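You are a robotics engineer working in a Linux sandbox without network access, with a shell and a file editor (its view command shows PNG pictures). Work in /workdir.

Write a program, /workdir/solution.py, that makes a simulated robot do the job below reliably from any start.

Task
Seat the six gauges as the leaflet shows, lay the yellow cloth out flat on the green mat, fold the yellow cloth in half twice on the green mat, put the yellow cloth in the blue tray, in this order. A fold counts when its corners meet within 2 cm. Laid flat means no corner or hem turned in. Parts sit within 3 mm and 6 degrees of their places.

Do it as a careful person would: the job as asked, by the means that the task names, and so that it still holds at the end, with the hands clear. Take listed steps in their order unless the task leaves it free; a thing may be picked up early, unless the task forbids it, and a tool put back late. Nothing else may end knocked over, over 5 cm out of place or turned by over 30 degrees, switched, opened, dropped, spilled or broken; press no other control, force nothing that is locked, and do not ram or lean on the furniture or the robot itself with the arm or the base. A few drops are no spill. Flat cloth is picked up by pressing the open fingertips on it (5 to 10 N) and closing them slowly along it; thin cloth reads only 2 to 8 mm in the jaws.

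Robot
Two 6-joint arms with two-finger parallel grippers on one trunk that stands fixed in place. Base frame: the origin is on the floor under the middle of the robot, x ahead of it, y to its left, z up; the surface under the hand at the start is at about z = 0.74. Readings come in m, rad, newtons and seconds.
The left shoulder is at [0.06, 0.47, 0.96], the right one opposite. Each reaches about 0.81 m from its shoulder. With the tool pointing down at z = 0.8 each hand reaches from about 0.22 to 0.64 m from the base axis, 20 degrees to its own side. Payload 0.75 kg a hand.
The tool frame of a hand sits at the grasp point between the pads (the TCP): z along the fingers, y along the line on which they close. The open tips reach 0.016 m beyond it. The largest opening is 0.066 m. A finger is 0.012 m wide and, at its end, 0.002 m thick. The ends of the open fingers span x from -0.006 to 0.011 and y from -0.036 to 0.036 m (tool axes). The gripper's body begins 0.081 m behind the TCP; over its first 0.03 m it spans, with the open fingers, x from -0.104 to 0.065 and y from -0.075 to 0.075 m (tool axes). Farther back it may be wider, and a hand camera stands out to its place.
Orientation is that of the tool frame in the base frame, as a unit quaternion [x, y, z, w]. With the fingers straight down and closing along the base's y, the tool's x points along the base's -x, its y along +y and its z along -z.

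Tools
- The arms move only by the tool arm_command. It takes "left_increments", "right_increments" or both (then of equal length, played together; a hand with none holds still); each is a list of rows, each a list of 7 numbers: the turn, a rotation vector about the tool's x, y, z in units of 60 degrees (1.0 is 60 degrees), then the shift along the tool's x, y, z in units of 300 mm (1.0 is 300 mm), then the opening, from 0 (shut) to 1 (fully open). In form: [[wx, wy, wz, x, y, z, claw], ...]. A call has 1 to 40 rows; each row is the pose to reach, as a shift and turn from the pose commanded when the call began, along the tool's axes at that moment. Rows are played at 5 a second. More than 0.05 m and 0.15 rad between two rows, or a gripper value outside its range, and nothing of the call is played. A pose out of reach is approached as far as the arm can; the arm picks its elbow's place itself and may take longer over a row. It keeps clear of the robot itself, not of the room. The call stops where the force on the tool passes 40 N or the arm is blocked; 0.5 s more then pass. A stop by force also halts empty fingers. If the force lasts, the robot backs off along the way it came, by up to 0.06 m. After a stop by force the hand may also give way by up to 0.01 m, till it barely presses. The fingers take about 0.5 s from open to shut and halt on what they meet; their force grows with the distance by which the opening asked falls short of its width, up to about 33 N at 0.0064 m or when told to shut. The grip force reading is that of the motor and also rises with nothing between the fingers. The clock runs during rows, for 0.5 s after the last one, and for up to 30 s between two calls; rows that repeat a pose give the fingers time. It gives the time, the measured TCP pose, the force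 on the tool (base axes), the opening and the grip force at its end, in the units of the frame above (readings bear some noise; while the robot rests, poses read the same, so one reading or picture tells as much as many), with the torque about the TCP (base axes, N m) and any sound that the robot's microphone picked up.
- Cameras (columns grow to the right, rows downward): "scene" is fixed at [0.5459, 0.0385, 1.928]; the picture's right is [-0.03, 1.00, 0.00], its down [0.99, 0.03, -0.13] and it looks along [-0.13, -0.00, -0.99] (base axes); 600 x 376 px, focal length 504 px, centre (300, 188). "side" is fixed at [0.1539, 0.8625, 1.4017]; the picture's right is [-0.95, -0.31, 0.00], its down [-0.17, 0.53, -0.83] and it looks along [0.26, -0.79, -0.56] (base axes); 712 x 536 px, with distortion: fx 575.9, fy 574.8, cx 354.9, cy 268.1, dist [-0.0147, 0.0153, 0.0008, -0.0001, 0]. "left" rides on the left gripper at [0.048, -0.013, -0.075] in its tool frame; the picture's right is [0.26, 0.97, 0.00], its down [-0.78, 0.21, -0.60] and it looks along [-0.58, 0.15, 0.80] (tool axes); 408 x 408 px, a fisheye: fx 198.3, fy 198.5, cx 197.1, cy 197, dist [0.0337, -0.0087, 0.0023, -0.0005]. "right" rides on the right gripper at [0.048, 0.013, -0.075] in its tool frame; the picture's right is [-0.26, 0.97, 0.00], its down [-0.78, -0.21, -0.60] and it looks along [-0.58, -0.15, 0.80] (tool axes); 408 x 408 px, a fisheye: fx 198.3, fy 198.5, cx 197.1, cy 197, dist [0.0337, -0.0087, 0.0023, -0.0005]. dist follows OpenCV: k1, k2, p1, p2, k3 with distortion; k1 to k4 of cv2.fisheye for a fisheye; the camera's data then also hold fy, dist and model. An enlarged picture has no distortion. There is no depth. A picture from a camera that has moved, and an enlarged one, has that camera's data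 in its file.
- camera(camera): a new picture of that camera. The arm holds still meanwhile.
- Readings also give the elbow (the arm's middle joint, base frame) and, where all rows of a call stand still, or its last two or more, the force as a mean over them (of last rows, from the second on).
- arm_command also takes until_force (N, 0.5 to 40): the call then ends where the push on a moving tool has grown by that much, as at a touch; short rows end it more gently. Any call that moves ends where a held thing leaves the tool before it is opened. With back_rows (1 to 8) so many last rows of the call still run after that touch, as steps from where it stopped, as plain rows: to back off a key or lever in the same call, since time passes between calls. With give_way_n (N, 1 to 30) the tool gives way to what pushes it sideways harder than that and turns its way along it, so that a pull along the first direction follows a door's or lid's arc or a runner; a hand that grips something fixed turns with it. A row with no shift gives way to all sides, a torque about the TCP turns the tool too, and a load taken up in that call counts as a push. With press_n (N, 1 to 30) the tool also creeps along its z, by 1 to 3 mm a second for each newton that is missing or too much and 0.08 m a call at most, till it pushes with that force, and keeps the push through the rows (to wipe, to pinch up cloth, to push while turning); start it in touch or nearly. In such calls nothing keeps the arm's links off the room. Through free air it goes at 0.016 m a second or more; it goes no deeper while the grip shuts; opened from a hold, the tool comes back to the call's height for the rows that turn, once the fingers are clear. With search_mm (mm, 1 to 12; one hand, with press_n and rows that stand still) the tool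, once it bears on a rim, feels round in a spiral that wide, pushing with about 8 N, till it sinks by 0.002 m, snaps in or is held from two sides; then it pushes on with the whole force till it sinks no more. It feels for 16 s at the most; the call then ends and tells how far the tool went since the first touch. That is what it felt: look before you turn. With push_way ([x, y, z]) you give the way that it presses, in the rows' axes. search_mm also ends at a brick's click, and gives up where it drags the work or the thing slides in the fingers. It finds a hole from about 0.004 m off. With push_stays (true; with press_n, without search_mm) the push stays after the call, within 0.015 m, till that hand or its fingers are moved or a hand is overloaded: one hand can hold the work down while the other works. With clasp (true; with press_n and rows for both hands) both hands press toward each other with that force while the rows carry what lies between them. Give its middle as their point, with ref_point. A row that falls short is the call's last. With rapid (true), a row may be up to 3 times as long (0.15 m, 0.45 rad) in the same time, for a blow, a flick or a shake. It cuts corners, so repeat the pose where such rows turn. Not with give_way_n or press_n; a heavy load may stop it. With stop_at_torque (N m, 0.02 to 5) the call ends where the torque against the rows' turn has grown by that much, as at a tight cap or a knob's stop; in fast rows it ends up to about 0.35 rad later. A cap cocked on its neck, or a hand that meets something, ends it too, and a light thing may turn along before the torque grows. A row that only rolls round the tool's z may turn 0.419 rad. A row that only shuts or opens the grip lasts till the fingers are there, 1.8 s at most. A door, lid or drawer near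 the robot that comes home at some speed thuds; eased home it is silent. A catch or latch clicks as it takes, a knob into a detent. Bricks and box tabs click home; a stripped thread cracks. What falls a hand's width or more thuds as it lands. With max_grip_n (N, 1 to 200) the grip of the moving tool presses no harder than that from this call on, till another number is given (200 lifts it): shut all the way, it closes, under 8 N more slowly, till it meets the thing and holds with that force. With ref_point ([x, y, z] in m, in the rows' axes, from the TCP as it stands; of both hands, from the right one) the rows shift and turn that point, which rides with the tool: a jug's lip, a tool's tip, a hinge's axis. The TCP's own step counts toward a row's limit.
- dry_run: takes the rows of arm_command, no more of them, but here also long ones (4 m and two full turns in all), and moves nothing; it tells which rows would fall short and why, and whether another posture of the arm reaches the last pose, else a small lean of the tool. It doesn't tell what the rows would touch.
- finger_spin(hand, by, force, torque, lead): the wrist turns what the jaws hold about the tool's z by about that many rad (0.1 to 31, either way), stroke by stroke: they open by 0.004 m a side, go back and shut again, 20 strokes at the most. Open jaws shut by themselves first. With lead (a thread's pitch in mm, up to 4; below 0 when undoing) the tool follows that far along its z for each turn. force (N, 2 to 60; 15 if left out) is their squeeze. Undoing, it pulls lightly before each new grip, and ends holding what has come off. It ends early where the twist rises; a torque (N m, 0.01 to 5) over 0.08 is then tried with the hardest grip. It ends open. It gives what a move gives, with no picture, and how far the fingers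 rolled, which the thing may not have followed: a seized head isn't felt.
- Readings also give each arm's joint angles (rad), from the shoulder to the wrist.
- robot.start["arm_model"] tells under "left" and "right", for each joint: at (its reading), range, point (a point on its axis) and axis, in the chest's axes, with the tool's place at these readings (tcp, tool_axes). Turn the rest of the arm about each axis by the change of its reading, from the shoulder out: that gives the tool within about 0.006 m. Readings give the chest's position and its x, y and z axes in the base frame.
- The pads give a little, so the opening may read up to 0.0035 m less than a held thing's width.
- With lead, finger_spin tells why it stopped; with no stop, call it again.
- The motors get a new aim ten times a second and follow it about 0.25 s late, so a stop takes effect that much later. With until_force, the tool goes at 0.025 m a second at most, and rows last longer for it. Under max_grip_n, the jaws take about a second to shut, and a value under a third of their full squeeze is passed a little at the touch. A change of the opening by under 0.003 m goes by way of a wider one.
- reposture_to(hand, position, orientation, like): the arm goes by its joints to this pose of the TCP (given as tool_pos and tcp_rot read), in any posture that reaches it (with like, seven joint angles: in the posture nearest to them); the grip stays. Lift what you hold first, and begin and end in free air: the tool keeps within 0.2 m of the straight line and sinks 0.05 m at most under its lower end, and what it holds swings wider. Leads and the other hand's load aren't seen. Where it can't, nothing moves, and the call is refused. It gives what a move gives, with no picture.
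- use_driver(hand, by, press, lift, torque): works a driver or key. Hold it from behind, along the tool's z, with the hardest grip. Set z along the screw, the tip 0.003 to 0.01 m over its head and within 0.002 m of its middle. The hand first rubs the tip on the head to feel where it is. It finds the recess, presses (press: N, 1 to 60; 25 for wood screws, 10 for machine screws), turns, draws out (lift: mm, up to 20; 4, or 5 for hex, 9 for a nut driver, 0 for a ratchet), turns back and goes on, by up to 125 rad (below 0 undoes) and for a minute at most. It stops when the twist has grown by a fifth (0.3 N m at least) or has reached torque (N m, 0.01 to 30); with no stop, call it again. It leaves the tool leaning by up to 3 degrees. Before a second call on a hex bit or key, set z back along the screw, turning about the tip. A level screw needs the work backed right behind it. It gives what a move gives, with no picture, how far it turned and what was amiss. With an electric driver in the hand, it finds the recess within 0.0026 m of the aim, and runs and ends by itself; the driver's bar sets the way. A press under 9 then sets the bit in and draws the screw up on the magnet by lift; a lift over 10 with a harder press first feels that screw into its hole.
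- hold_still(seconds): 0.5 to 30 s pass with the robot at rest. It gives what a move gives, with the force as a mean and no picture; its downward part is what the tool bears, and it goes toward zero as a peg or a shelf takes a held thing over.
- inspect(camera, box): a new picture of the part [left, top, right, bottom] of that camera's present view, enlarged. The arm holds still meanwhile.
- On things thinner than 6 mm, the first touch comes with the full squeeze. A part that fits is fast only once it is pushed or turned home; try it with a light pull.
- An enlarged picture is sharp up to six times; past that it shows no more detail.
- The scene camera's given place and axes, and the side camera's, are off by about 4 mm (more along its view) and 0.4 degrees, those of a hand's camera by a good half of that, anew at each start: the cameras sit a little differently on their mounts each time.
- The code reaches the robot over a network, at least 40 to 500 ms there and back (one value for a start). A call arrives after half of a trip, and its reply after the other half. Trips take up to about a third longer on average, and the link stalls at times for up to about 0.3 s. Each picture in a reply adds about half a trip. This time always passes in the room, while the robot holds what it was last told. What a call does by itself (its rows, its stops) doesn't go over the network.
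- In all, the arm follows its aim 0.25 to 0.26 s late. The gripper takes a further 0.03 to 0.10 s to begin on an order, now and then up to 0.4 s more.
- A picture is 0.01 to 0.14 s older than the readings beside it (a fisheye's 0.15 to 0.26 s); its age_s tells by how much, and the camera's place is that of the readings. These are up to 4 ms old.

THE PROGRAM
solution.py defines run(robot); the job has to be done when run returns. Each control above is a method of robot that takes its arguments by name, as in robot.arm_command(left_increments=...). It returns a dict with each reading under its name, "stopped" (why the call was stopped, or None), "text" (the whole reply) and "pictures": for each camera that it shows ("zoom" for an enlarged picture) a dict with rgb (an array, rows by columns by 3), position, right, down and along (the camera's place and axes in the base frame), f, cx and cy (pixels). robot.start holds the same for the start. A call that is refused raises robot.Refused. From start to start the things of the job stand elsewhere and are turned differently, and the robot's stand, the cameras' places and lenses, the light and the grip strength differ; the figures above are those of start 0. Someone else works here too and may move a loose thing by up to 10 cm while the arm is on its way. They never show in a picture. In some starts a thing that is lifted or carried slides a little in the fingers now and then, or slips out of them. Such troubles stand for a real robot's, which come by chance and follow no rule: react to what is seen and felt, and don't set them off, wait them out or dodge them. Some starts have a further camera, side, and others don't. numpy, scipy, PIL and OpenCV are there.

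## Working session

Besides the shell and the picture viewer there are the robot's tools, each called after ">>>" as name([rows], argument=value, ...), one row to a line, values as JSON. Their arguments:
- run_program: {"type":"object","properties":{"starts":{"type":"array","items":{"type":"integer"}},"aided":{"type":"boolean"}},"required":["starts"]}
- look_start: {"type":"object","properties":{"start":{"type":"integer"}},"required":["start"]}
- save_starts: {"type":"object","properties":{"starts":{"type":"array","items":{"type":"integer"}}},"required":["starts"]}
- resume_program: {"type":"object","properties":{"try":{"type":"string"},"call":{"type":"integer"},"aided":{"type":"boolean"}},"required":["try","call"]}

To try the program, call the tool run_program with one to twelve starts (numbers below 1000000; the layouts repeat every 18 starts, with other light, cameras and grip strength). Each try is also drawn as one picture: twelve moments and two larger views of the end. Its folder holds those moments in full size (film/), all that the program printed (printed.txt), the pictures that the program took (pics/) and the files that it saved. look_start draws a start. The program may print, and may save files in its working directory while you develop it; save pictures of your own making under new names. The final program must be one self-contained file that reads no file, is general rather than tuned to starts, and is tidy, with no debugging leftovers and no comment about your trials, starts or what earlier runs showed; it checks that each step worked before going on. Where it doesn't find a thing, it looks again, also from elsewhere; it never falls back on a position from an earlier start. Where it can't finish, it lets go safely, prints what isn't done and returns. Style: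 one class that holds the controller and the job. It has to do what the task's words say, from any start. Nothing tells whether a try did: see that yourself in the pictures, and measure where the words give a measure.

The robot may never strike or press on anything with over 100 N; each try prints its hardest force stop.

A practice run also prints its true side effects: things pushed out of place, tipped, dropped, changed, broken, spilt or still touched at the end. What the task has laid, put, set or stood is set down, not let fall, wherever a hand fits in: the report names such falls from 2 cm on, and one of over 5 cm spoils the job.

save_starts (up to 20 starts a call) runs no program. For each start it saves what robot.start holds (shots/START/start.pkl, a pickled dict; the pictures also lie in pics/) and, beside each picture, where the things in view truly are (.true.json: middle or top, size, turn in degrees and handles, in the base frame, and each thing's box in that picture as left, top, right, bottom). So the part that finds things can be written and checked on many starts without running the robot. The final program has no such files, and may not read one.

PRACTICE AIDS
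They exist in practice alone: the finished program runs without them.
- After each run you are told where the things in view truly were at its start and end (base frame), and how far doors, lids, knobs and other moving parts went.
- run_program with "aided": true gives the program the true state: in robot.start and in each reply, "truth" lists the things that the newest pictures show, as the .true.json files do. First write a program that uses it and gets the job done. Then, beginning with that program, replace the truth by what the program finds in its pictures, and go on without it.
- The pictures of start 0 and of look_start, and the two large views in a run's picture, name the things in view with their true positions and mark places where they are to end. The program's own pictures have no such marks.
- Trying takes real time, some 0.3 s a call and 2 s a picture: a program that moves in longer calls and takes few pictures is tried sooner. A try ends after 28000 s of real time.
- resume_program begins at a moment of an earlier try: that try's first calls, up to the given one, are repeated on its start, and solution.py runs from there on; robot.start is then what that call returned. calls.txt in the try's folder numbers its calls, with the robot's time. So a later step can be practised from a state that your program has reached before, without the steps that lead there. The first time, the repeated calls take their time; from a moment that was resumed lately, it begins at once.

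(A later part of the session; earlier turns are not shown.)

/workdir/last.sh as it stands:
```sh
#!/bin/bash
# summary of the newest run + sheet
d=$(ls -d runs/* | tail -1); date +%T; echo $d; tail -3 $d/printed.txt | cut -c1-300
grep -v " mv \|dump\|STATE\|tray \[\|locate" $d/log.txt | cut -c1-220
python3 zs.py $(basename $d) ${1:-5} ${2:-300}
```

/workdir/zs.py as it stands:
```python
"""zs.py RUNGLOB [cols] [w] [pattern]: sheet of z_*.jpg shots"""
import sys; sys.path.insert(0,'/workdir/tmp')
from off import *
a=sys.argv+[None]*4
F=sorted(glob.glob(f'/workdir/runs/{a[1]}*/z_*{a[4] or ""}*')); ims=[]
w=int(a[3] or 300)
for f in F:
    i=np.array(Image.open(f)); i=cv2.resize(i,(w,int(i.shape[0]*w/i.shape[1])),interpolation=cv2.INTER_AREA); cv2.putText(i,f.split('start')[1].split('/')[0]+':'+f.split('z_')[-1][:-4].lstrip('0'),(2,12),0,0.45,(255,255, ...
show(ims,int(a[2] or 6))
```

```bash
cd /workdir; ./last.sh 7 270 | grep -v " stripe "
```

```text
10:50:33
runs/133_start57
[c3 t655 w1] BIAS [[ 3. 3.] [-3. -3.]] [ 2.5 -2.5]
[c6 t660 w7] recentre left [-3.5 0.2]
[c6 t660 w7] recentre right [-2.5 0.1]
[c14 t671 w26] PINCH l2.2mm/4N r2.9mm/3N
[c17 t671 w28] K pinched 0.9 [-139, 147, 1] [-142, -142, 1] [111, -153, 13] [124, 140, 1]
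[c19 t675 w36] K hanging 0.13 [21, 145, 16] [9, -137, 22] [20, -149, 23] [22, 142, 16]
[c27 t689 w60] CLOTH h area 0.4853 rect [154. 304.] 0 mid [-0.1041 -0.0006]
[c27 t689 w60] TRUE 0.49 0.76 gaps [284. 298. 9. 21. 279. 293.] z [ 3. 5. 15. 3.]
[c30 t689 w62] K half 0.49 [-40, 151, 3] [-47, -133, 5] [-35, -147, 15] [-33, 146, 3]
[c30 t689 w62] [0.2914 0.1441 0.3045 0.1488] [0.0015 0.0019 0.0036 0.0152]
[c30 t689 w62] OFFSETS [ 1. -1. -5. -3.] [ 1.2 -5.2] -10.4
[c40 t704 w81] CLOTH h area 0.4814 rect [150.7 299. ] 0 mid [-0.1077 0.0009]
[c40 t704 w81] TRUE 0.5 0.765 gaps [287. 293. 3. 7. 287. 293.] z [ 3. 10. 8. 5.]
[c42 t704 w82] K half 0.5 [-40, 151, 3] [-42, -136, 10] [-46, -142, 8] [-42, 151, 5]
[c42 t704 w82] [0.2904 0.1464 0.2991 0.1462] [0.0014 0.002 0.0123 0.0077]
[c42 t704 w82] OFFSETS [3. 4. 4. 7.] [2.1 6.9] -2.6
[c52 t719 w100] CLOTH h area 0.4843 rect [152.6 300.1] 1 mid [-0.1079 0.0016]
[c52 t719 w100] TRUE 0.5 0.762 gaps [287. 291. 10. 6. 289. 293.] z [ 3. 10. 9. 6.]
[c54 t719 w101] K half 0.5 [-40, 151, 3] [-42, -136, 10] [-47, -140, 9] [-49, 153, 6]
[c54 t719 w101] [0.2905 0.1475 0.3007 0.1459] [0.0007 0.002 0.0123 0.0085]
[c54 t719 w101] OFFSETS [10. 7. 8. 9.] [8.9 8.1] 2.6
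[c54 t719 w101] GAP 0.02657 44 20
[c57 t723 w104] recentre left [-0.1 4.5]
[c57 t723 w104] hem depth 5
[c57 t723 w104] recentre right [-0.1 4.5]
[c63 t733 w129] PINCH r2.4mm/12N
[c68 t740 w147] PINCH l2.6mm/10N
[c70 t740 w149] K pinched 0.41 [-39, 133, 3] [-35, -115, 10] [-45, -118, 7] [-57, 138, 6]
[c72 t745 w160] K hanging 0.12 [71, 53, 20] [22, 21, 29] [1, 29, 24] [62, 64, 21]
[c80 t760 w181] CLOTH q area 0.241 rect [153.3 156.5] 42 mid [-0.0941 0.0164]
[c80 t760 w181] TRUE 0.25 0.779 gaps [ 6. 32. 21. 27. 23. 35.] z [3. 1. 4. 4.]
[c82 t760 w182] K quarter 0.25 [8, 6, 3] [3, 3, 1] [-24, 3, 4] [2, 26, 4]
[c82 t760 w182] 0.241 [0.1445 0.1588 0.1531 0.1384] [0.0125 0.0042 0.0114 0.0065]
[c90 t774 w192] CLOTH p area 0.2416 rect [153.3 156.6] 41 mid [-0.0938 0.0164]
[c90 t774 w192] TRUE 0.25 0.779 gaps [ 7. 34. 23. 27. 23. 35.] z [1. 1. 3. 4.]
[c92 t774 w193] K patted 0.25 [10, 5, 1] [3, 3, 1] [-24, 3, 3] [2, 26, 4]
[c92 t774 w193] STRADDLE 0 0 20
[c92 t774 w193] LEANS 50.8 -95.8 [0, 0, 0, 0, 10, 18]
[c100 t796 w220] PINCH r2.6mm/5N
[c102 t796 w221] K clamped 0.23 [5, -1, 1] [-3, -6, 1] [-26, 1, 2] [0, 20, 2]
[c104 t800 w230] K dragged 0.24 [33, -64, 2] [29, -74, 1] [-27, -66, 1] [21, -56, 6]
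[c112 t816 w260] CLOTH t area 0.2371 rect [146. 153.3] -4 mid [ 0.1154 -0.3274]
[c112 t816 w260] TRUE 0.25 0.777 gaps [12. 22. 12. 14. 14. 16.] z [ 9. 2. 2. 14.]
[c114 t816 w261] K tray 0.25 [194, -255, 9] [190, -264, 2] [176, -266, 2] [184, -259, 14]
[c114 t816 w261] 0.2371 [0.1465 0.1392 0.1516 0.1457] [0.0117 0.0002 0.0013 0.0035]
```

View /workdir/tmp/sheet.png

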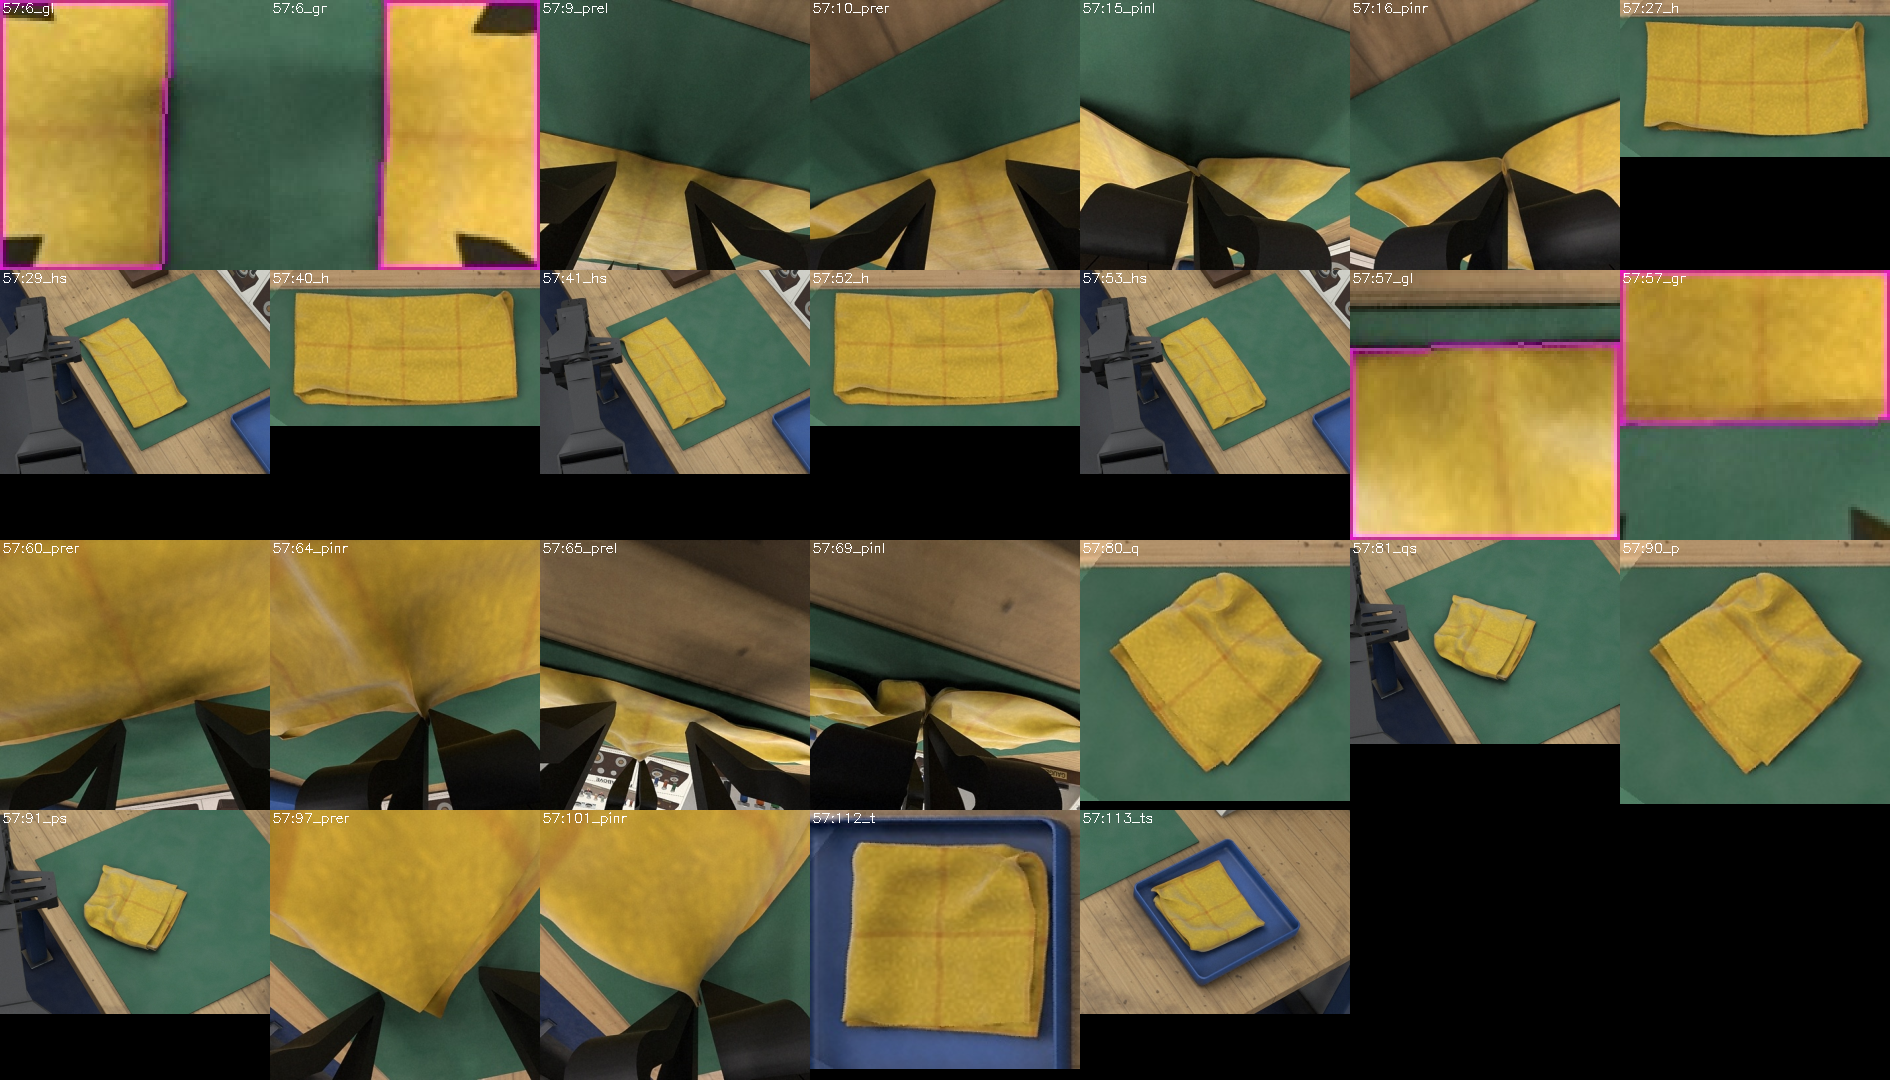

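```bash
cd /workdir && cat exp/e57.py; cat exp/common.py; cat src/dbg.py; ls runs/133_start57 runs/133_start57/pics | head -40; uptime
```

```text
def jog(j,c,v):
    k=j.corners_of(c,0); inward=unit(k[2]-k[0]); across=np.array([-inward[1],inward[0]])
    rel=(c['outline']-k[0])@np.array([inward,across]).T
    top=rel[:,0].min()
    for depth in np.arange(v['depth'],0,-0.002):
        cut=rel[rel[:,0]<top+depth+0.004,1]
        if np.ptp(cut)<v['width']: break
    j.log('JOG',depth,np.ptp(cut))
    point=k[0]+(top+depth)*inward+(cut.min()+cut.max())/2*across
    pose=dict(j.within_reach('left',at(point,MAT_Z),tool_axes(heading(inward),v['pitch'])),claw=1.0)
    N={'left':pose}
    j.hover_over(N); j.touch_down(N); j.trace_tips('pre',N)
    j.jaws(N,v['close'],rows=6); j.trace_tips('s1',N); corners(j,'shut')
    j.move(rest=1,left={"claw":0.8,"rows":3})
    j.lift_off('left',by=0.04)
def run(robot):
    import json
    v=json.load(open('/workdir/tmp/variant.json'))
    j=adopt(robot,'/workdir/runs/'+v['state']); j.pics=True
    c=j.look_at_cloth()
    for _ in range(2):
        jog(j,c,v)
        c=look(j,'q',0.12); corners(j,'quarter'); j.log(*j.measure(c,0)[1:])
    j.put_away(c)
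    c=look(j,'t',0.12); corners(j,'tray'); j.log(*j.measure(c,0)[1:])

def adopt(robot,path):
    j=restore(robot,path); j.__dict__.setdefault('drawn_in',False); j.__dict__.setdefault('most_moves',14); j.__dict__.setdefault('slipped',False); j.reading=robot.start
    for h in HANDS:
        j.claw[h]=j.opening(h)/MAX_OPENING if j.opening(h)>0.012 else 0
        j.resume(h,False)
    return j
def look(j,name,r=0.17):
    cloth=j.look_at_cloth(); j.trace_cloth(name,cloth); j.trace_side(name+'s',at(cloth['middle'],0.75),r); return cloth
def close_up(j,hand,p,name,yaw=None,pitch=35,r=0.03):
    yaw=j.bearing(hand,p) if yaw is None else yaw
    pose=j.tips_to(at(p-0.055*way(yaw),0.775),tool_axes(yaw,pitch))
    j.reach_over(hand,pose['to'],pose['axes'],1.0)
    j.shot(name,j.take(hand,at(p,0.75)+r*np.array(list(itertools.product([-1,1],[-1,1],[-.4,.4]))))['rgb'])
def corners(j,name=''):
    j.take('scene'); t=j.truth('yellow cloth')
    if t: j.log('K',name,t['lies_open'],*[str(np.round((np.array(k)-at(j.mat,MAT_Z))*1e3).astype(int).tolist()) for k in t['own_corners']])
def true_corners(j):
    j.take('scene'); k=np.array(j.truth('yellow cloth')['own_corners'])[:,:2]
    return k
def press_down(j,poses,press):
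    j.move(**{hand: [dict(pose, to=at(pose["to"], 0.9)), {"by": UP * (pose["to"][2] - 0.865)}] for hand, pose in poses.items()})
    for hand in poses: j.locate(hand); j.trim(hand)
    j.move(pace=0.012, **{hand: {"to": pose["to"] + UP * 0.005} for hand, pose in poses.items()})
    down = unit(sum(-UP @ j.goal[hand][1] for hand in poses))
    j.move(rest=0, options={"press_n": press, "push_way": down.tolist()}, **{hand: {"rows": 5} for hand in poses})
    # debugging aids (not in the final build)
    def log(self, *a):
        if not hasattr(self, "_f"):
            import time; self._f = open("log.txt", "w"); self._t = time.time(); self._np = 0; self._calls = []
        import time
        fmt = lambda v: np.array2string(np.asarray(v, float), precision=4 if np.abs(v).max() < 1.5 else 1, suppress_small=True, max_line_width=300).replace("\n", "") if isinstance(v, np.ndarray) and v.size else (f"{v:.4g}" if isinstance(v, (float, np.floating)) else str(v))
        self._f.write(f"[c{self.robot._n} t{self.reading['time_s']:.0f} w{time.time() - self._t:.0f}] " + " ".join(" ".join(fmt(v).split()) for v in a) + "\n"); self._f.flush()

    def trace_call(self, rows, options):
        r = self.reading
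        import pickle
        with open("calls.pkl", "ab") as f:
            for h in rows: pickle.dump(dict(h=h, aim=self.inverse(h, *self.aim[h], self.read_joints(h), true=False), q=self.read_joints(h), J=self.forward(h, self.read_joints(h))[2], F=r[h + "_ft_force"], T=r[h + "_torque"], opt=options, stopped=r["stopped"]), f)
        extra = [l for l in r["text"].split("\n") if not l.startswith(("time_s", "left_", "right_", "chest", "left joints", "right joints", "stops so far"))]
        self.log("  mv", len(next(iter(rows.values()))), *[f"{h[0]}:{np.round(self.pose(h)[0], 3).tolist()} e{np.round((self.pose(h)[0] - self.goal[h][0]) * 1e3, 1).tolist()} F{np.round(r[h + '_ft_force']).astype(int).tolist()} w{self.opening(h) * 1e3:.1f} g{r[h + '_finger_force']}".replace(", ", ",") for h in rows], *([options] if options else []), *extra)

    def trace_picture(self, camera, picture):
        pass

    def dump(self, name, **data):
        import pickle
        self.log("dump", name)
        pickle.dump(data, open(f"d_{self.robot._n:04d}_{name}.pkl", "wb"))

    def save_state(self, name):
        import pickle
        pickle.dump({k: v for k, v in self.__dict__.items() if k not in ("robot", "_f", "_t", "_np", "_calls")}, open(f"state_{name}.pkl", "wb"))
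        self.log("STATE", name)

    def truth(self, name):
        for t in self.robot._last.get("truth", []):
            if t["name"] == name: return t


    def before_pinch(self, hand, pose):
        t = self.truth("yellow cloth")
        if t:
            p = pose["to"] + pose["axes"] @ TIPS; k = np.array(t["own_corners"]); c = k[length(k - p).argmin()]
            self.log("corner-from-pinch", hand, (c - p) * 1e3)

    pics = False

    def shot(self, name, rgb):
        cv2.imwrite(f"z_{self.robot._n:04d}_{name}.jpg", rgb[..., ::-1])

    def trace_mask(self, name, image, mask):
        if self.pics:
            v = image.copy(); cv2.drawContours(v, cv2.findContours(mask.astype(np.uint8), 0, 1)[0], -1, (255, 0, 255)); self.shot(name, v)

    def trace_tips(self, name, hands, r=0.05):
        for h in hands if self.pics else ():
            p, A = self.pose(h)
            self.shot(name + h[0], self.take(h, p + (TIPS + r * np.array(list(itertools.product([-1, 1], [-1.2, 1.2], [0])))) @ A.T)["rgb"])

    def trace_side(self, name, c, r=0.2):
        if not self.pics: return
        if "side" not in self.frames:
            try: self.frames["side"] = self.wrap_picture(self.robot.camera(camera="side")["pictures"]["side"], "side")
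            except Exception: self.frames["side"] = None
        if self.frames["side"] is None: return
        px = self.project(self.frames["side"], np.asarray(c) + r * np.array(list(itertools.product([-.8, .8], [-1, 1], [-.7, .7]))))
        self.shot(name, self.enlarge("side", np.clip(px.min(0), 0, [690, 510]), np.clip(px.max(0), 20, [712, 536]))["rgb"])

    def trace_cloth(self, name, cloth):
        t = self.truth("yellow cloth"); rect = cv2.minAreaRect((cloth["outline"] * 1e3).astype(np.float32))
        self.log("CLOTH", name, "area", cloth["area"] / 0.09, "rect", np.sort(rect[1]), round(wrap(rect[2], 90)), "mid", cloth["middle"] - self.mat)
        if t:
            k = np.array(t["own_corners"])
            self.log("  TRUE", t["lies_open"], t["top_z"], "gaps", np.array([round(length(a - b) * 1e3) for a, b in itertools.combinations(k, 2)]), "z", (k[:, 2] - MAT_Z) * 1e3)
        self.shot(name, cloth["image"]); self.save_state(name)

    def trace_pair(self, pair):
        t = self.truth("yellow cloth")
        if t: self.log("  true corner dist", *[round(length(np.array(t["own_corners"])[:, :2] - g["at"]).min() * 1e3) for g in pair])

    def trace_corners(self, name):
        if self.pics:
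            self.take("scene"); t = self.truth("yellow cloth")
            if t: self.log("K", name, t["lies_open"], *[str(np.round((np.array(k) - at(self.mat, MAT_Z)) * 1e3).astype(int).tolist()) for k in t["own_corners"]])
runs/133_start57:
calls.pkl
calls.txt
d_0003_cloth.pkl
d_0027_cloth.pkl
d_0040_cloth.pkl
d_0052_cloth.pkl
d_0080_cloth.pkl
d_0090_cloth.pkl
d_0112_cloth.pkl
film
film.png
log.txt
pics
printed.txt
solution.py
state_h.pkl
state_half0.pkl
state_half1.pkl
state_half2.pkl
state_p.pkl
state_q.pkl
state_q0.pkl
state_quarter.pkl
state_t.pkl
state_tray.pkl
z_0006_gl.jpg
z_0006_gr.jpg
z_0009_prel.jpg
z_0010_prer.jpg
z_0015_pinl.jpg
z_0016_pinr.jpg
z_0027_h.jpg
z_0029_hs.jpg
z_0040_h.jpg
z_0041_hs.jpg
z_0052_h.jpg
z_0053_hs.jpg
z_0057_gl.jpg
z_0057_gr.jpg
 10:51:29 up 15:04,  0 users,  load average: 0.31, 0.13, 0.03
```

```bash
cd /workdir && for d in runs/048_* runs/065_* runs/087_* runs/088_* runs/133_*; do echo $d $(stat -c %y $d/log.txt | cut -c12-19) $(stat -c %y $d/solution.py | cut -c12-19) $(ls -tr $d/*.pkl | head -1 | xargs stat -c %y | cut -c12-19) $(tail -1 $d/log.txt | cut -c1-22); done; ls runs | tail -80 | tr '\n' ' '; sed -n 250,280p src/p5_cloth.py
```

```text
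runs/048_start54 02:34:57 02:24:31 02:25:13 [c255 t427 w623] tray
runs/048_start55 02:56:21 02:24:31 02:25:11 [c617 t1295 w1907] mv
runs/048_start56 02:57:12 02:24:32 02:25:14 [c626 t1271 w1957] mv
runs/048_start57 02:54:21 02:24:55 02:25:34 [c617 t1224 w1762] mv
runs/048_start58 02:58:24 02:24:30 02:25:13 [c648 t1435 w2031] mv
runs/048_start59 02:54:15 02:24:55 02:25:36 [c633 t1233 w1755] mv
runs/048_start62 02:54:40 02:24:55 02:25:42 [c611 t1292 w1781] mv
runs/048_start64 02:56:14 02:24:31 02:25:10 [c648 t1274 w1900] mv
runs/048_start65 02:56:25 02:24:54 02:25:43 [c665 t1418 w1886] mv
runs/048_start66 02:56:56 02:24:31 02:25:13 [c607 t1417 w1942] mv
runs/065_start55 04:32:11 04:12:17 04:12:40 [c376 t748 w1192] mv 7
runs/065_start56 04:35:20 04:12:18 04:12:47 [c412 t772 w1381] mv 7
runs/065_start57 04:31:20 04:12:18 04:12:39 [c388 t727 w1140] mv 7
runs/065_start59 04:32:56 04:12:17 04:12:43 [c388 t726 w1237] mv 7
runs/087_start56 06:26:11 06:11:15 06:13:41 [c235 t755 w751] FAIL
runs/088_start57 06:45:13 06:26:54 06:28:58 [c209 t655 w976] FLAT
runs/133_start57 10:50:06 10:31:03 10:45:46 [c114 t816 w262] STATE
057_start54 058_start54 059_start54 060_start54 061_start54 062_start54 063_start54 064_start54 065_start55 065_start56 065_start57 065_start59 066_start54 067_start54 068_start55 069_start54 070_start55 071_start55 072_start55 073_start55 074_start55 075_start54 076_start54 077_start55 078_start55 079_start55 080_start55 081_start55 082_start55 083_start55 084_start55 085_start55 086_start55 087_start56 088_start57 089_start55 090_start55 091_start55 092_start55 093_start55 094_start55 095_start55 096_start55 097_start55 098_start55 099_start55 100_start55 101_start55 102_start55 103_start55 104_start55 105_start55 106_start55 107_start55 108_start55 109_start55 110_start55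 111_start55 112_start55 113_start55 114_start55 115_start55 116_start55 117_start55 118_start55 119_start55 120_start55 121_start55 122_start55 123_start55 124_start55 125_start55 126_start55 127_start55 128_start55 129_start55 130_start55 131_start55 132_start55 133_start57     @staticmethod
    def hang_path(hold, middle, yaw, z):
        """A path that peels the held cloth off the bench and turns it as it comes free."""
        return [(hold.middle + part * (middle - hold.middle), height, hold.yaw + turned * (yaw - hold.yaw))
                for part, height, turned in ((0.05, 0.87, 0.1), (0.2, 0.97, 0.35), (0.55, z, 0.75), (1, z, 1))]

    @staticmethod
    def drag_path(start, end, yaw, drop, low):
        """A path that lays cloth hanging down by drop so that its lowest hem always trails."""
        travel = length(end - start)
        return [(start + unit(end - start) * (ahead * drop + dragged * (travel - drop)), max(low, MAT_Z + height * drop), yaw)
                for ahead, height, dragged in DRAG_CURVE]

    @staticmethod
    def first_feasible(plan, choices):
        """The plan for the first of these choices with which it is within reach."""
        for choice in choices:
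            with contextlib.suppress(Trouble):
                return plan(choice)
        raise Trouble("the cloth cannot be laid within reach")

    def let_go(self, *hands):
        """Opens the hands and draws them off; shutting them then tells whether cloth has come along."""
        for claw in (0.5, 1.0, 1.0):
            axes = {hand: self.goal[hand][1] for hand in hands}
            self.jaws(hands, 0.016)
            self.move(rest=2, **{hand: {"claw": claw, "by": axes[hand][:, 1] * axes[hand][2, 1] * claw * 0.045, "rows": 3} for hand in hands})
            self.move(pace=0.014, rest=0, **{hand: [{"by": -0.017 * axes[hand][:, 2]}, {"by": UP * 0.055}] for hand in hands})
            self.jaws(hands, 0)
            hands = [hand for hand in hands if self.opening(hand) > HELD_CLOTH]
            if not hands:
```

```bash
cd /workdir && cat src/p4_gauges.py
```

```text
#BEGIN CONSTANTS
STAND_TOP = 0.77
PEG_TOP = 0.784
STAND_SIZE = np.array([0.112, 0.208])
PLUG_FOOT = 0.022
Gauge = namedtuple("Gauge", "name radius height bore seat seat_radius seat_z rim_z")
GAUGES = (Gauge("green plug", 0.010, 0.076, 0, (0.030, 0.076), 0.0105, 0.754, STAND_TOP),
          Gauge("orange plug", 0.012, 0.076, 0, (0.030, 0.028), 0.0125, 0.754, STAND_TOP),
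          Gauge("blue plug", 0.014, 0.076, 0, (0.030, -0.022), 0.0145, 0.754, STAND_TOP),
          Gauge("black plug", 0.016, 0.076, 0, (0.030, -0.074), 0.0165, 0.754, STAND_TOP),
          Gauge("small ring", 0.0215, 0.016, 0.009, (-0.025, 0.048), 0.0086, STAND_TOP, PEG_TOP),
          Gauge("large ring", 0.0265, 0.020, 0.014, (-0.025, -0.044), 0.0136, STAND_TOP, PEG_TOP))
PAD = np.array([0.002, 0.0, 0.008])
ENTRY_LEAN = 10
#END CONSTANTS
    # ---------------------------------------------------------------- seeing the gauges

    @staticmethod
    def edge_field(image):
        """Edges as complex numbers with their direction doubled, about 1 strong along their ridge."""
        down, across = np.gradient(np.log(blur(image.astype(np.float32), 1.0) + 10), axis=(0, 1))
        field = ((down + 1j * across) ** 2).sum(-1)
        return field / (cv2.dilate(np.abs(field).astype(np.float32), disc(3)) + 0.02 ** 2)

    def is_steel(self, rgb):
        red, yellow, light = self.tints(rgb)
        return (red > -0.2) & (red < 0.11) & (yellow < 0.15) & (yellow > -0.3) & (light > 4.3)

    def find_circle(self, pictures, guess, reach, z, radii, steel=None, step=0.0005, avoid=()):
        """The best place near a guess for concentric level circles with, perhaps, a band of steel: place and score."""
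        half = np.ceil((np.ones(2) * reach + max(radii)) / step).astype(int) + 4
        points = self.plane(np.asarray(guess)[:2] - half * step, 2 * half + 1, z, step)
        image = self.mosaic(pictures, points)
        field = self.edge_field(image)
        size = int(max(radii) / step) + 2
        offset = np.arange(-size, size + 1)[:, None] + 1j * np.arange(-size, size + 1)
        rings = sum(np.clip(1 - np.abs(np.abs(offset) - radius / step), 0, 1) for radius in radii)
        kernel = rings / rings.sum() * np.exp(2j * np.angle(offset))
        score = sum(cv2.filter2D(part(field).astype(np.float32), -1, part(kernel)) for part in (np.real, np.imag))
        if steel:
            band = (np.abs(offset) * step > steel[0]) & (np.abs(offset) * step < steel[1])
            score *= cv2.filter2D(self.is_steel(image).astype(np.float32), -1, band / band.sum())
        score[(np.abs(points[..., :2] - guess[:2]) > reach).any(-1)] = 0
        for middle, radius in avoid:
            score[length(points[..., :2] - middle[:2]) < radius] = 0
        row, column = np.clip(np.unravel_index(score.argmax(), score.shape), 1, np.array(score.shape) - 2)
        near = np.s_[row - 1:row + 2, column - 1:column + 2]
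        weight = (score[near] - score[near].min() + 1e-9) ** 2
        return (points[near][..., :2] * weight[..., None]).sum((0, 1)) / weight.sum(), float(score.max())

    def find_gauge(self, pictures, gauge, foot, reach, **more):
        """Where near a guess an upright gauge has its foot, going by its top face: place and score."""
        radii = [gauge.radius, gauge.bore] if gauge.bore else [gauge.radius]
        steel = (max(gauge.bore + 0.002, 0.65 * gauge.radius), gauge.radius - 0.0012)
        place, score = self.find_circle(pictures, foot, reach, foot[2] + gauge.height, radii, steel, **more)
        return at(place, foot[2]), score

    def seat(self, gauge):
        """Where the foot of a seated gauge is."""
        middle, yaw = self.stand
        return at(middle + gauge.seat @ np.array([way(yaw), way(yaw + 90)]), gauge.seat_z)

    def fit_seats(self, pictures, reach):
        """Fits the stand to its holes and pegs, or to the gauges that sit there. Returns how well each fits."""
        layout, found = np.array([complex(*gauge.seat) for gauge in GAUGES]), []
        for gauge in GAUGES:
            empty = self.find_circle(pictures, self.seat(gauge), reach, gauge.rim_z, [gauge.seat_radius])
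            found.append(max(empty, self.find_gauge(pictures, gauge, self.seat(gauge), reach), key=lambda hit: hit[1]))
        marks, scores = np.array([complex(*place[:2]) for place, _ in found]), np.array([score for _, score in found])
        weights = scores ** 4 + 1e-9
        for _ in range(6):
            middles = np.average(layout, weights=weights), np.average(marks, weights=weights)
            spin = np.exp(1j * np.angle((weights * np.conj(layout - middles[0]) * (marks - middles[1])).sum()))
            middle = middles[1] - spin * middles[0]
            weights = scores ** 4 / (1 + (np.abs(middle + spin * layout - marks) / 0.001) ** 2) + 1e-9
        self.stand = np.array([middle.real, middle.imag]), np.degrees(np.angle(spin))
        return weights ** 0.25

    def find_stand(self, pictures):
        """Finds the brown stand from above."""
        points = self.plane(self.mat + [-0.22, 0.04], (215, 300), STAND_TOP, 0.002)
        red, yellow, light = self.tints(self.mosaic(pictures, points))
        brown = ((red > 0.06) & (red > yellow) & (light < 5.05) & (light > 3.6)).astype(np.uint8)
        brown = largest_blob(cv2.morphologyEx(brown, cv2.MORPH_OPEN, disc(2)))
        if brown.sum() * 0.002 ** 2 < 0.006:
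            raise Trouble("the gauge stand is not in view")
        middle, size, angle = cv2.minAreaRect(points[brown][:, :2].astype(np.float32))
        fits = []
        for yaw in angle + 90 * (size[0] > size[1]) + np.array([0, 180]):
            self.stand = np.array(middle), yaw
            fits.append(([self.fit_seats(pictures, reach) for reach in (0.012, 0.003)][-1], self.stand))
        quality, self.stand = max(fits, key=lambda fit: fit[0].sum())
        self.log("stand", quality, *self.stand)  #dbg
        if (quality > 0.4).sum() < 3:
            raise Trouble("the holes and pegs of the gauge stand are not in view")

    def fit_edges(self, picture, edges, moves, spans, doubts):
        """Lays a model's edges, given as pairs of close points, on those of a picture. Each move tells how
        the points shift with one parameter. Returns the parameters and how well each point then fits."""
        field = self.edge_field(cv2.resize(picture["rgb"], None, fx=2, fy=2, interpolation=cv2.INTER_CUBIC))
        along = np.diff(self.project(picture, edges), axis=1)[:, 0] @ [1j, 1]
        crossing = -np.conj(along / np.abs(along)) ** 2
        moves = np.array([np.broadcast_to(move, edges[:, 0].shape) for move in moves])

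        def fits(changes):
            pixels = 2 * self.project(picture, edges[:, 0] + np.tensordot(changes, moves, 1)) + 0.5
            return (ndimage.map_coordinates(field, [pixels[..., 1], pixels[..., 0]], order=1) * crossing).real

        def search(change, chosen, scale, count):
            changes = np.tile(change, (count ** len(chosen), 1))
            grid = list(itertools.product(np.linspace(-scale, scale, count), repeat=len(chosen)))
            changes[:, list(chosen)] += np.array(spans)[list(chosen)] * grid
            scores = fits(changes).mean(1) - 0.01 * np.log1p((changes / doubts) ** 2).sum(1)
            return scores.max(), changes[scores.argmax()]

        results = []
        for order in ((0, 1), (2, 3)), ((2, 3), (0, 1)), ((0, 2), (1, 3)):
            change = np.zeros(len(moves))
            for chosen in order:
                change = search(change, chosen, 1, 37)[1]
            results.append(search(search(change, (0, 1, 2), 0.2, 9)[1], range(3, len(moves)), 0.3, 9))
        change = max(results, key=lambda result: result[0])[1]
        for scale, chosen in itertools.product((0.15, 0.06, 0.03), itertools.combinations(range(len(moves)), 2)):
            change = search(change, chosen, scale, 7)[1]
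        return change, fits(change[None])[0]

    @staticmethod
    def arc(middle, radius, front, side, angles):
        """Edges along a circle."""
        return [[middle + radius * way(angle + nudge) @ [front, side] for nudge in (0, 1)] for angle in angles]

    def fit_stand(self, picture):
        """Fits the stand to a hand camera's picture. Returns how much higher than known it seems from there."""
        middle, yaw = self.stand
        edges = []
        for side in range(4):
            out, along = at(way(yaw + 90 * side), 0), at(way(yaw + 90 * side + 90), 0)
            centre, half = at(middle, 0) + out * STAND_SIZE[side % 2] / 2, STAND_SIZE[1 - side % 2] / 2 - 0.01
            for z in [STAND_TOP] + [TABLE_Z] * int((picture["place"] - centre) @ out > 0.01):
                edges += [centre + z * UP + np.outer([slide, slide + 0.001], along) for slide in np.arange(-half, half, 0.004)]
        for gauge in GAUGES:
            edges += self.arc(at(self.seat(gauge), gauge.rim_z), gauge.seat_radius, *np.eye(3)[:2], range(0, 360, 20))
        edges = np.array(edges)
        edges = edges[length(self.project(picture, edges[:, 0]) - picture["centre"]) < 205]
        below = at(picture["place"], STAND_TOP)
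        change, fits = self.fit_edges(picture, edges, [*np.eye(3)[:2], np.cross(UP, edges[:, 0] - below), UP],
                                      [0.007, 0.007, 0.05, 0.004], [0.004, 0.004, 0.02, 0.002])
        self.log("fit stand", change * [1e3, 1e3, 57.3, 1e3], (fits > 0.6).sum(), len(fits))  #dbg
        if (fits > 0.6).sum() < max(28, 0.15 * len(fits)):
            raise Trouble("the gauge stand is no longer where it stood")
        self.stand = middle + change[:2] + change[2] * np.cross(UP, at(middle, 0) - below)[:2], yaw + np.degrees(change[2])
        return change[3]

    def fit_held(self, picture, gauge):
        """Fits the held gauge's rims to a picture, to renew its foot and its axis in the tool's axes."""
        place, axes = self.tool_pose("left", picture)
        up = axes @ self.held[1]
        top = place + axes @ self.held[0] + gauge.height * up
        side = unit(np.cross(up, picture["place"] - top))
        front = np.cross(side, up)
        rims = [(0, gauge.radius, 180), (gauge.height, gauge.radius, 66)]
        rims += [(0, gauge.bore, 180)] if gauge.bore else [(0.008, gauge.radius, 60), (gauge.height - PLUG_FOOT, gauge.radius, 110)]
        edges = np.concatenate([self.arc(top - depth * up, radius, front, side, range(-half, half, 6))
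                                for depth, radius, half in rims])
        pad = place + axes @ PAD
        moves = [axes[:, 0], axes[:, 2], *(np.cross(axis, edges[:, 0] - pad) for axis in (side, front)), axes[:, 1]]
        change, fits = self.fit_edges(picture, edges, moves, [0.012, 0.012, 0.3, 0.15, 0.002], [0.002, 0.002, 0.05, 0.03, 0.001])
        self.log("held", gauge.name, change * [1e3, 1e3, 57.3, 57.3, 1e3], fits.mean())  #dbg
        if fits.mean() < 0.27:
            raise Trouble(f"the {gauge.name} gauge has shifted in the fingers")
        swing = turn(change[2:4] @ [side, front] @ axes)
        self.held = PAD + swing @ (self.held[0] - PAD) + change[[0, 4, 1]], swing @ self.held[1]

    def on_stand(self, point, margin=0.0):
        middle, yaw = self.stand
        return (np.abs(np.array([way(yaw), way(yaw + 90)]) @ (point[:2] - middle)) < STAND_SIZE / 2 - margin).all()

    def spot_gauges(self, pictures, middle, reach):
        """Adds the upright gauges that pictures show to those known."""
        for least in (0.65, 0.55, 0.48):
            for gauge in [gauge for gauge in GAUGES[::-1] if gauge not in self.places]:
                taken = [(place, other.radius + gauge.radius - 0.003) for other, place in self.places.items()]
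                place, score = self.find_gauge(pictures, gauge, at(middle, TABLE_Z), reach, step=MAP_STEP, avoid=taken)
                if score > least:
                    self.places[gauge] = self.along_sight(pictures[0], gauge, place)

    def along_sight(self, picture, gauge, foot, z=None):
        """The foot of a gauge whose top looks as if it stood at this one, if it is at another height."""
        pixel = self.project(picture, foot + UP * gauge.height)
        if z is None:
            z = STAND_TOP if self.on_stand(self.along_sight(picture, gauge, foot, STAND_TOP)) else self.ground(foot)
        return at(self.on_plane(picture, pixel, z + gauge.height), z)

    def look_at_gauges(self, pictures=None):
        """Finds the stand, the gauges that stand upright, and the outlines of everything else."""
        low, high = self.mat + [-0.22, 0.0], self.mat + [0.21, 0.64]
        if pictures is None:
            self.park(*HANDS)
            pictures = [self.take("scene")] + self.take_tiles(low, high)
        self.dump("gauges", pictures=pictures, mat=self.mat, truth=self.robot._last.get("truth"))  #dbg
        self.find_stand(pictures)
        self.overhead = pictures[0]
        self.seated = [gauge for gauge in self.seated if self.find_gauge(pictures, gauge, self.seat(gauge), 0.0025)[1] > 0.42]
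        self.places = {gauge: self.seat(gauge) for gauge in self.seated}
        self.spot_gauges(pictures, (low + high) / 2, (high - low) / 2)
        for middle in self.mat + [[-0.05, 0.46], [0.06, 0.34], [-0.07, 0.24]]:
            if len(self.places) < len(GAUGES):
                place = at(middle - [0.03, 0], 0.92)
                self.reach_over("left", place, self.easy_axes("left", place, pitch=15), 1.0)
                picture = self.locate("left")
                for gauge in GAUGES:
                    if gauge not in self.places and self.sits(picture, gauge):
                        self.seated.append(gauge)
                        self.places[gauge] = self.seat(gauge)
                self.spot_gauges([picture], middle, 0.14)
        points = self.plane(low, ((high - low) / 0.002).astype(int), TABLE_Z + 0.01, 0.002)
        things = cv2.morphologyEx(1 - self.is_bench(self.mosaic(pictures, points), 0), cv2.MORPH_OPEN, disc(2))
        seen = cv2.erode(self.sample(pictures[0], points)[1].astype(np.uint8), disc(4)) > 0
        self.outlines = points[(things > cv2.erode(things, disc(1))) & seen][::2, :2]
        self.log("gauges", {g.name: np.round(p, 4).tolist() for g, p in self.places.items()}, len(self.outlines))  #dbg

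    def sits(self, picture, gauge):
        """Whether a hand camera's picture shows a gauge fully down in its seat."""
        place, score = self.find_gauge([picture], gauge, self.seat(gauge), 0.005)
        self.log("check", gauge.name, (place - self.seat(gauge)) * 1e3, score)  #dbg
        return score > 0.42 and length(place - self.seat(gauge)) < 0.004

    def posts(self, but=None):
        """The things around the stand as upright posts, leaving out one gauge."""
        outlines = self.outlines
        if but in self.places:
            outlines = outlines[length(outlines - self.places[but][:2]) > but.radius + 0.008]
        posts = [(x, y, gauge.radius, z + gauge.height) for gauge, (x, y, z) in self.places.items() if gauge != but]
        return np.array(posts + [(*point, 0.001, STAND_TOP) for point in outlines])

    # ---------------------------------------------------------------- handling the gauges

    @staticmethod
    def grip_place(gauge, foot, axes):
        """Where the tool is when it holds a gauge whose foot is at this point."""
        return foot + UP * (0.0125 if gauge.bore else gauge.height - 0.004) - axes @ PAD

    def grip_yaw(self, gauge, foot, pitch, posts, play, lean=0):
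        """The best heading for the hand at a gauge with its foot at this point: cost and heading."""
        bearing, best = self.bearing("left", foot), (np.inf, None)
        for swing in sorted(range(-130, 131, 10), key=abs):
            axes, leant = (tool_axes(bearing + swing, pitch - more) for more in (0, lean))
            place = self.grip_place(gauge, foot, axes)
            distances, bends = np.array([self.stretch("left", place, axes), self.stretch("left", place, leant)]).T
            cost = 0.1 * abs(swing) + 300 * max(0, 0.28 - distances.min()) + 300 * max(0, distances.max() - 0.53)
            cost += 30 * max(0, 0.55 - bends.min())
            if cost < best[0] and 0.2 < distances.min() and distances.max() < 0.57 and 0.3 < bends.min() and bends.max() < 2:
                gap = self.clearance(place, axes, min(MAX_OPENING, 2 * gauge.radius + play), posts)
                cost += 3000 * max(0, 0.008 - gap) + 1000 * (gap < 0.002)
                best = min(best, (cost, bearing + swing))
        return best

    def plan_transfer(self, gauge):
        """Orientations of the hand for taking a gauge and for seating it, with the same lean."""
        if gauge not in self.places:
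            raise Trouble(f"the {gauge.name} gauge is not in view")
        posts, plans = self.posts(but=gauge), []
        seat, lean = self.seat(gauge), -ENTRY_LEAN if gauge.bore else ENTRY_LEAN
        for pitch in range(2, 47, 4):
            take = self.grip_yaw(gauge, self.places[gauge], pitch, posts, 0.016)
            put = self.grip_yaw(gauge, seat, pitch, posts[posts[:, 3] > STAND_TOP], 0.006, lean)
            plans.append((take[0] + put[0] + 0.3 * abs(pitch - 14), pitch, take[1], put[1]))
        cost, pitch, take, put = min(plans)
        self.log("plan", gauge.name, cost, pitch, take, put)  #dbg
        if not np.isfinite(cost):
            raise Trouble(f"the {gauge.name} gauge is out of reach")
        return tool_axes(take, pitch), tool_axes(put, pitch)

    @staticmethod
    def claw_for(gauge, play):
        return min(1.0, (2 * gauge.radius + play) / MAX_OPENING)

    def lower_to(self, grip):
        """Lowers the open left hand to a place, again if it comes to rest beside it."""
        for _ in range(3):
            self.trim("left")
            self.move(pace=0.012, left=[{"to": grip + UP * 0.035}, {"to": grip}])
            miss = self.pose("left")[0] - grip
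            if length(miss[:2]) < 0.0025 and abs(miss[2]) < 0.003:
                return

    def hover(self, gauge, axes):
        """Looks at a gauge from just above it. Returns where its foot is, or None if it is in its seat."""
        foot = self.places[gauge]
        raised = self.on_stand(foot, -0.01)
        self.reach_over("left", self.grip_place(gauge, foot, axes) + UP * (0.06 if raised else 0.045), axes, self.claw_for(gauge, 0.016))
        picture = self.locate("left")
        if raised:
            self.fit_stand(picture)
            if self.sits(picture, gauge):
                return None
            guesses = [self.along_sight(self.overhead, gauge, foot, z) for z in np.arange(TABLE_Z, PEG_TOP + 0.006, 0.002)]
            hits = [self.find_gauge([picture], gauge, guess, 0.003) for guess in guesses]
            foot = max(zip(hits, guesses), key=lambda hit: hit[0][1] - 40 * length(hit[0][0] - hit[1]))[0][0]
        place, score = self.find_gauge([picture], gauge, foot, 0.01)
        self.log("hover", gauge.name, place, (place - foot) * 1e3, score); self.dump("hover", picture=picture, gauge=gauge.name, foot=foot)  #dbg
        if score < 0.42:
            raise Trouble(f"the {gauge.name} gauge is no longer where it stood")
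        return place

    def pick_gauge(self, gauge, foot, axes):
        """Grips a gauge that stands upright, and notes its foot and its axis in the tool's axes."""
        self.lower_to(self.grip_place(gauge, foot, axes))
        place, axes = self.pose("left")
        self.move(rest=0, left={"claw": 0, "rows": 2})
        self.log("GRIP", gauge.name, self.opening("left"), (foot - place) @ axes * 1e3)  #dbg
        if abs(self.opening("left") - 2 * gauge.radius + 0.001) > 0.0025:
            raise Trouble(f"the fingers missed the {gauge.name} gauge")
        self.held = (foot - place) @ axes * [1, 0, 1], UP @ axes

    def sight(self, gauge):
        """Looks at the held gauge and at the stand. Returns where the gauge's foot is from its seat's rim."""
        picture = self.locate("left")
        self.dump("sight", picture=picture, gauge=gauge.name, held=self.held, stand=self.stand)  #dbg
        self.fit_held(picture, gauge)
        rise = self.fit_stand(picture)
        place, axes = self.tool_pose("left", picture)
        self.log("SIGHT", (place + axes @ self.held[0] - at(self.seat(gauge), gauge.rim_z + rise)) * 1e3, np.degrees((axes @ self.held[1])[:2]))  #dbg
        return place + axes @ self.held[0] - at(self.seat(gauge), gauge.rim_z + rise)

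    def foot_to(self, point, axes, lean=np.zeros(3)):
        """A waypoint near these tool axes that stands the held gauge on a point, upright but for a lean."""
        foot, up = self.held
        axes = turn(lean) @ turn(np.cross(axes @ up, UP)) @ axes
        return {"to": point - axes @ foot, "axes": axes}

    def enter_seat(self, gauge, axes):
        """Slides the tilted gauge outward and down to its seat, where its low edge catches and centres it."""
        ahead = unit(at(axes[:, 2], 0))
        frame = np.array([ahead, np.cross(UP, ahead), UP])
        lean = frame[1] * np.radians(-ENTRY_LEAN if gauge.bore else ENTRY_LEAN)
        self.carry(at(self.seat(gauge) - 0.02 * ahead, gauge.rim_z + 0.03), axes)
        self.sight(gauge)
        self.trim("left", self.held[0])
        for aside in (0, 0, 0.0007, -0.0007, 0, 0.0014, -0.0014):
            rim, start = at(self.seat(gauge), gauge.rim_z), np.array([-0.006, aside, 0.004])
            self.move(pace=0.007, left=[self.foot_to(rim + shift @ frame, axes, lean)
                                        for shift in ([-0.018, aside, 0.022], [-0.012, aside, 0.011])])
            self.move(pace=0.004, left={"by": start @ frame - self.sight(gauge)})
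            off = frame @ self.sight(gauge) - start
            self.log("MISS", 0, off * 1e3)  #dbg
            if abs(off[1]) < 0.0018 and off[0] < 0.003:
                steps = np.array([[0.005, 0, -0.0037] - off, [0.003, 0, -0.002], [0.0005, 0, -0.003]])
                self.move(pace=0.003, left=[{"by": step @ frame} for step in steps])
                off = self.sight(gauge)
                self.log("TRY", frame @ off * 1e3, np.degrees(frame[:2] @ self.pose("left")[1] @ self.held[1]))  #dbg
                if length(off[:2]) < 0.0028 and -0.002 <= off[2] < 0.0007:
                    self.move(pace=0.003, left=self.foot_to(at(self.seat(gauge), gauge.rim_z - 0.005), axes))
                    off = self.sight(gauge)
                    self.log("MORE", frame @ off * 1e3, np.degrees(frame[:2] @ self.pose("left")[1] @ self.held[1]))  #dbg
                if length(off[:2]) < 0.003 and off[2] < -0.002:
                    self.move(pace=0.004, left=[self.foot_to(self.seat(gauge) + UP * depth, axes) for depth in (0.009, -0.001)])
                    off = self.sight(gauge)
                    self.log("DEEP", frame @ off * 1e3, np.degrees(frame[:2] @ self.pose("left")[1] @ self.held[1]))  #dbg
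                    if length(off[:2]) < 0.004 and gauge.rim_z + off[2] < gauge.seat_z + 0.006:
                        return
            self.move(pace=0.007, rest=0, left={"by": UP * (0.014 - off[2])})
        raise Trouble(f"the {gauge.name} gauge does not enter its seat")

    def release(self, gauge):
        self.held = None
        self.move(rest=0, left={"claw": self.claw_for(gauge, 0.008), "rows": 2})
        self.move(pace=0.015, left={"by": UP * 0.05})

    def carry(self, point, axes):
        """Carries the held gauge, over the others if it is far, until its foot is at a point."""
        place, now_axes = self.goal["left"]
        foot, route = place + now_axes @ self.held[0], []
        for part in np.linspace(0, 1, 4 * int(length((point - foot)[:2]) > 0.03)):
            turned = turn(part * turn_of(axes @ now_axes.T)) @ now_axes
            for lean in np.radians(range(0, 50, 3)):
                waypoint = self.foot_to(at(foot + part * (point - foot), 0.845), turned, lean * turned[:, 1])
                if self.stretch("left", waypoint["to"], waypoint["axes"])[1] > 0.4:
                    break
            route.append(waypoint)
        self.move(pace=0.03, left=route + [self.foot_to(point, axes)])

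    def set_down(self, gauge):
        """Stands the held gauge on a free place that is in easy reach."""
        posts, axes = self.posts(but=gauge), self.goal["left"][1]
        pitch = np.degrees(np.arccos(-(turn(np.cross(axes @ self.held[1], UP)) @ axes)[2, 2]))
        spots = self.plane(self.mat + [-0.15, 0.06], (8, 14), TABLE_Z, 0.03).reshape(-1, 3)
        room = (length(spots[:, None, :2] - posts[:, :2]) - posts[:, 2]).min(1)
        plans = [(*self.grip_yaw(gauge, spot, pitch, posts, 0.008), index) for index, spot in enumerate(spots)
                 if room[index] > 0.04 and self.on_mat(spot, 0.035) == self.on_mat(spot, -0.035) and not self.on_stand(spot)]
        _, yaw, index = min(plans, key=lambda plan: plan[0] - 200 * min(room[plan[2]], 0.08) - 5 * self.on_mat(spots[plan[2]]))
        foot, axes = at(spots[index], self.ground(spots[index])), tool_axes(yaw, pitch)
        self.carry(foot + UP * 0.03, axes)
        with contextlib.suppress(Trouble):
            self.fit_held(self.locate("left"), gauge)
        self.trim("left", self.held[0])
        self.move(pace=0.006, left=self.foot_to(foot - UP * 0.002, axes))
        self.release(gauge)

    def free_hand(self):
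        """Opens the left hand, after lowering whatever gauge it still holds onto what is below."""
        if self.held is not None and self.opening("left") > 0.01:
            place, axes = self.goal["left"]
            with contextlib.suppress(Trouble):
                self.move(pace=0.008, options={"until_force": 15},
                          left=self.foot_to(at(place + axes @ self.held[0], TABLE_Z - 0.002), axes))
        self.held = None
        self.move(rest=0, left={"claw": max(self.claw["left"], min(1.0, (self.opening("left") + 0.008) / MAX_OPENING))})

    def seat_gauge(self, gauge):
        """Takes one gauge to its seat; if that fails while it is held, it is set down again."""
        take, put = self.plan_transfer(gauge)
        foot = self.hover(gauge, take)
        if foot is not None:
            self.pick_gauge(gauge, foot, take)
            try:
                self.enter_seat(gauge, put)
            except Trouble as trouble:
                self.log("TROUBLE held", trouble)  #dbg
                if self.opening("left") > gauge.radius:
                    self.set_down(gauge)
                raise
            self.release(gauge)
            picture = self.locate("left")
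            self.fit_stand(picture)
            if not self.sits(picture, gauge):
                raise Trouble(f"the {gauge.name} gauge does not sit in its place")
        self.seated.append(gauge)
        self.places[gauge] = self.seat(gauge)

    def seat_gauges(self):
        """Seats the plugs and then the rings, as the leaflet shows, and checks them from above."""
        self.look_at_gauges(self.tiles)
        self.park("right")
        for _ in range(8):
            try:
                for gauge in GAUGES:
                    if gauge not in self.seated:
                        self.save_state(f"g{self.robot._n}")  #dbg
                        self.seat_gauge(gauge)
            except Trouble as trouble:
                print("Trying again:", trouble)
                self.log("TROUBLE", trouble)  #dbg
                self.free_hand()
            self.look_at_gauges()
            if len(self.seated) == len(GAUGES):
                return
        raise Trouble("not all gauges could be seated")
```

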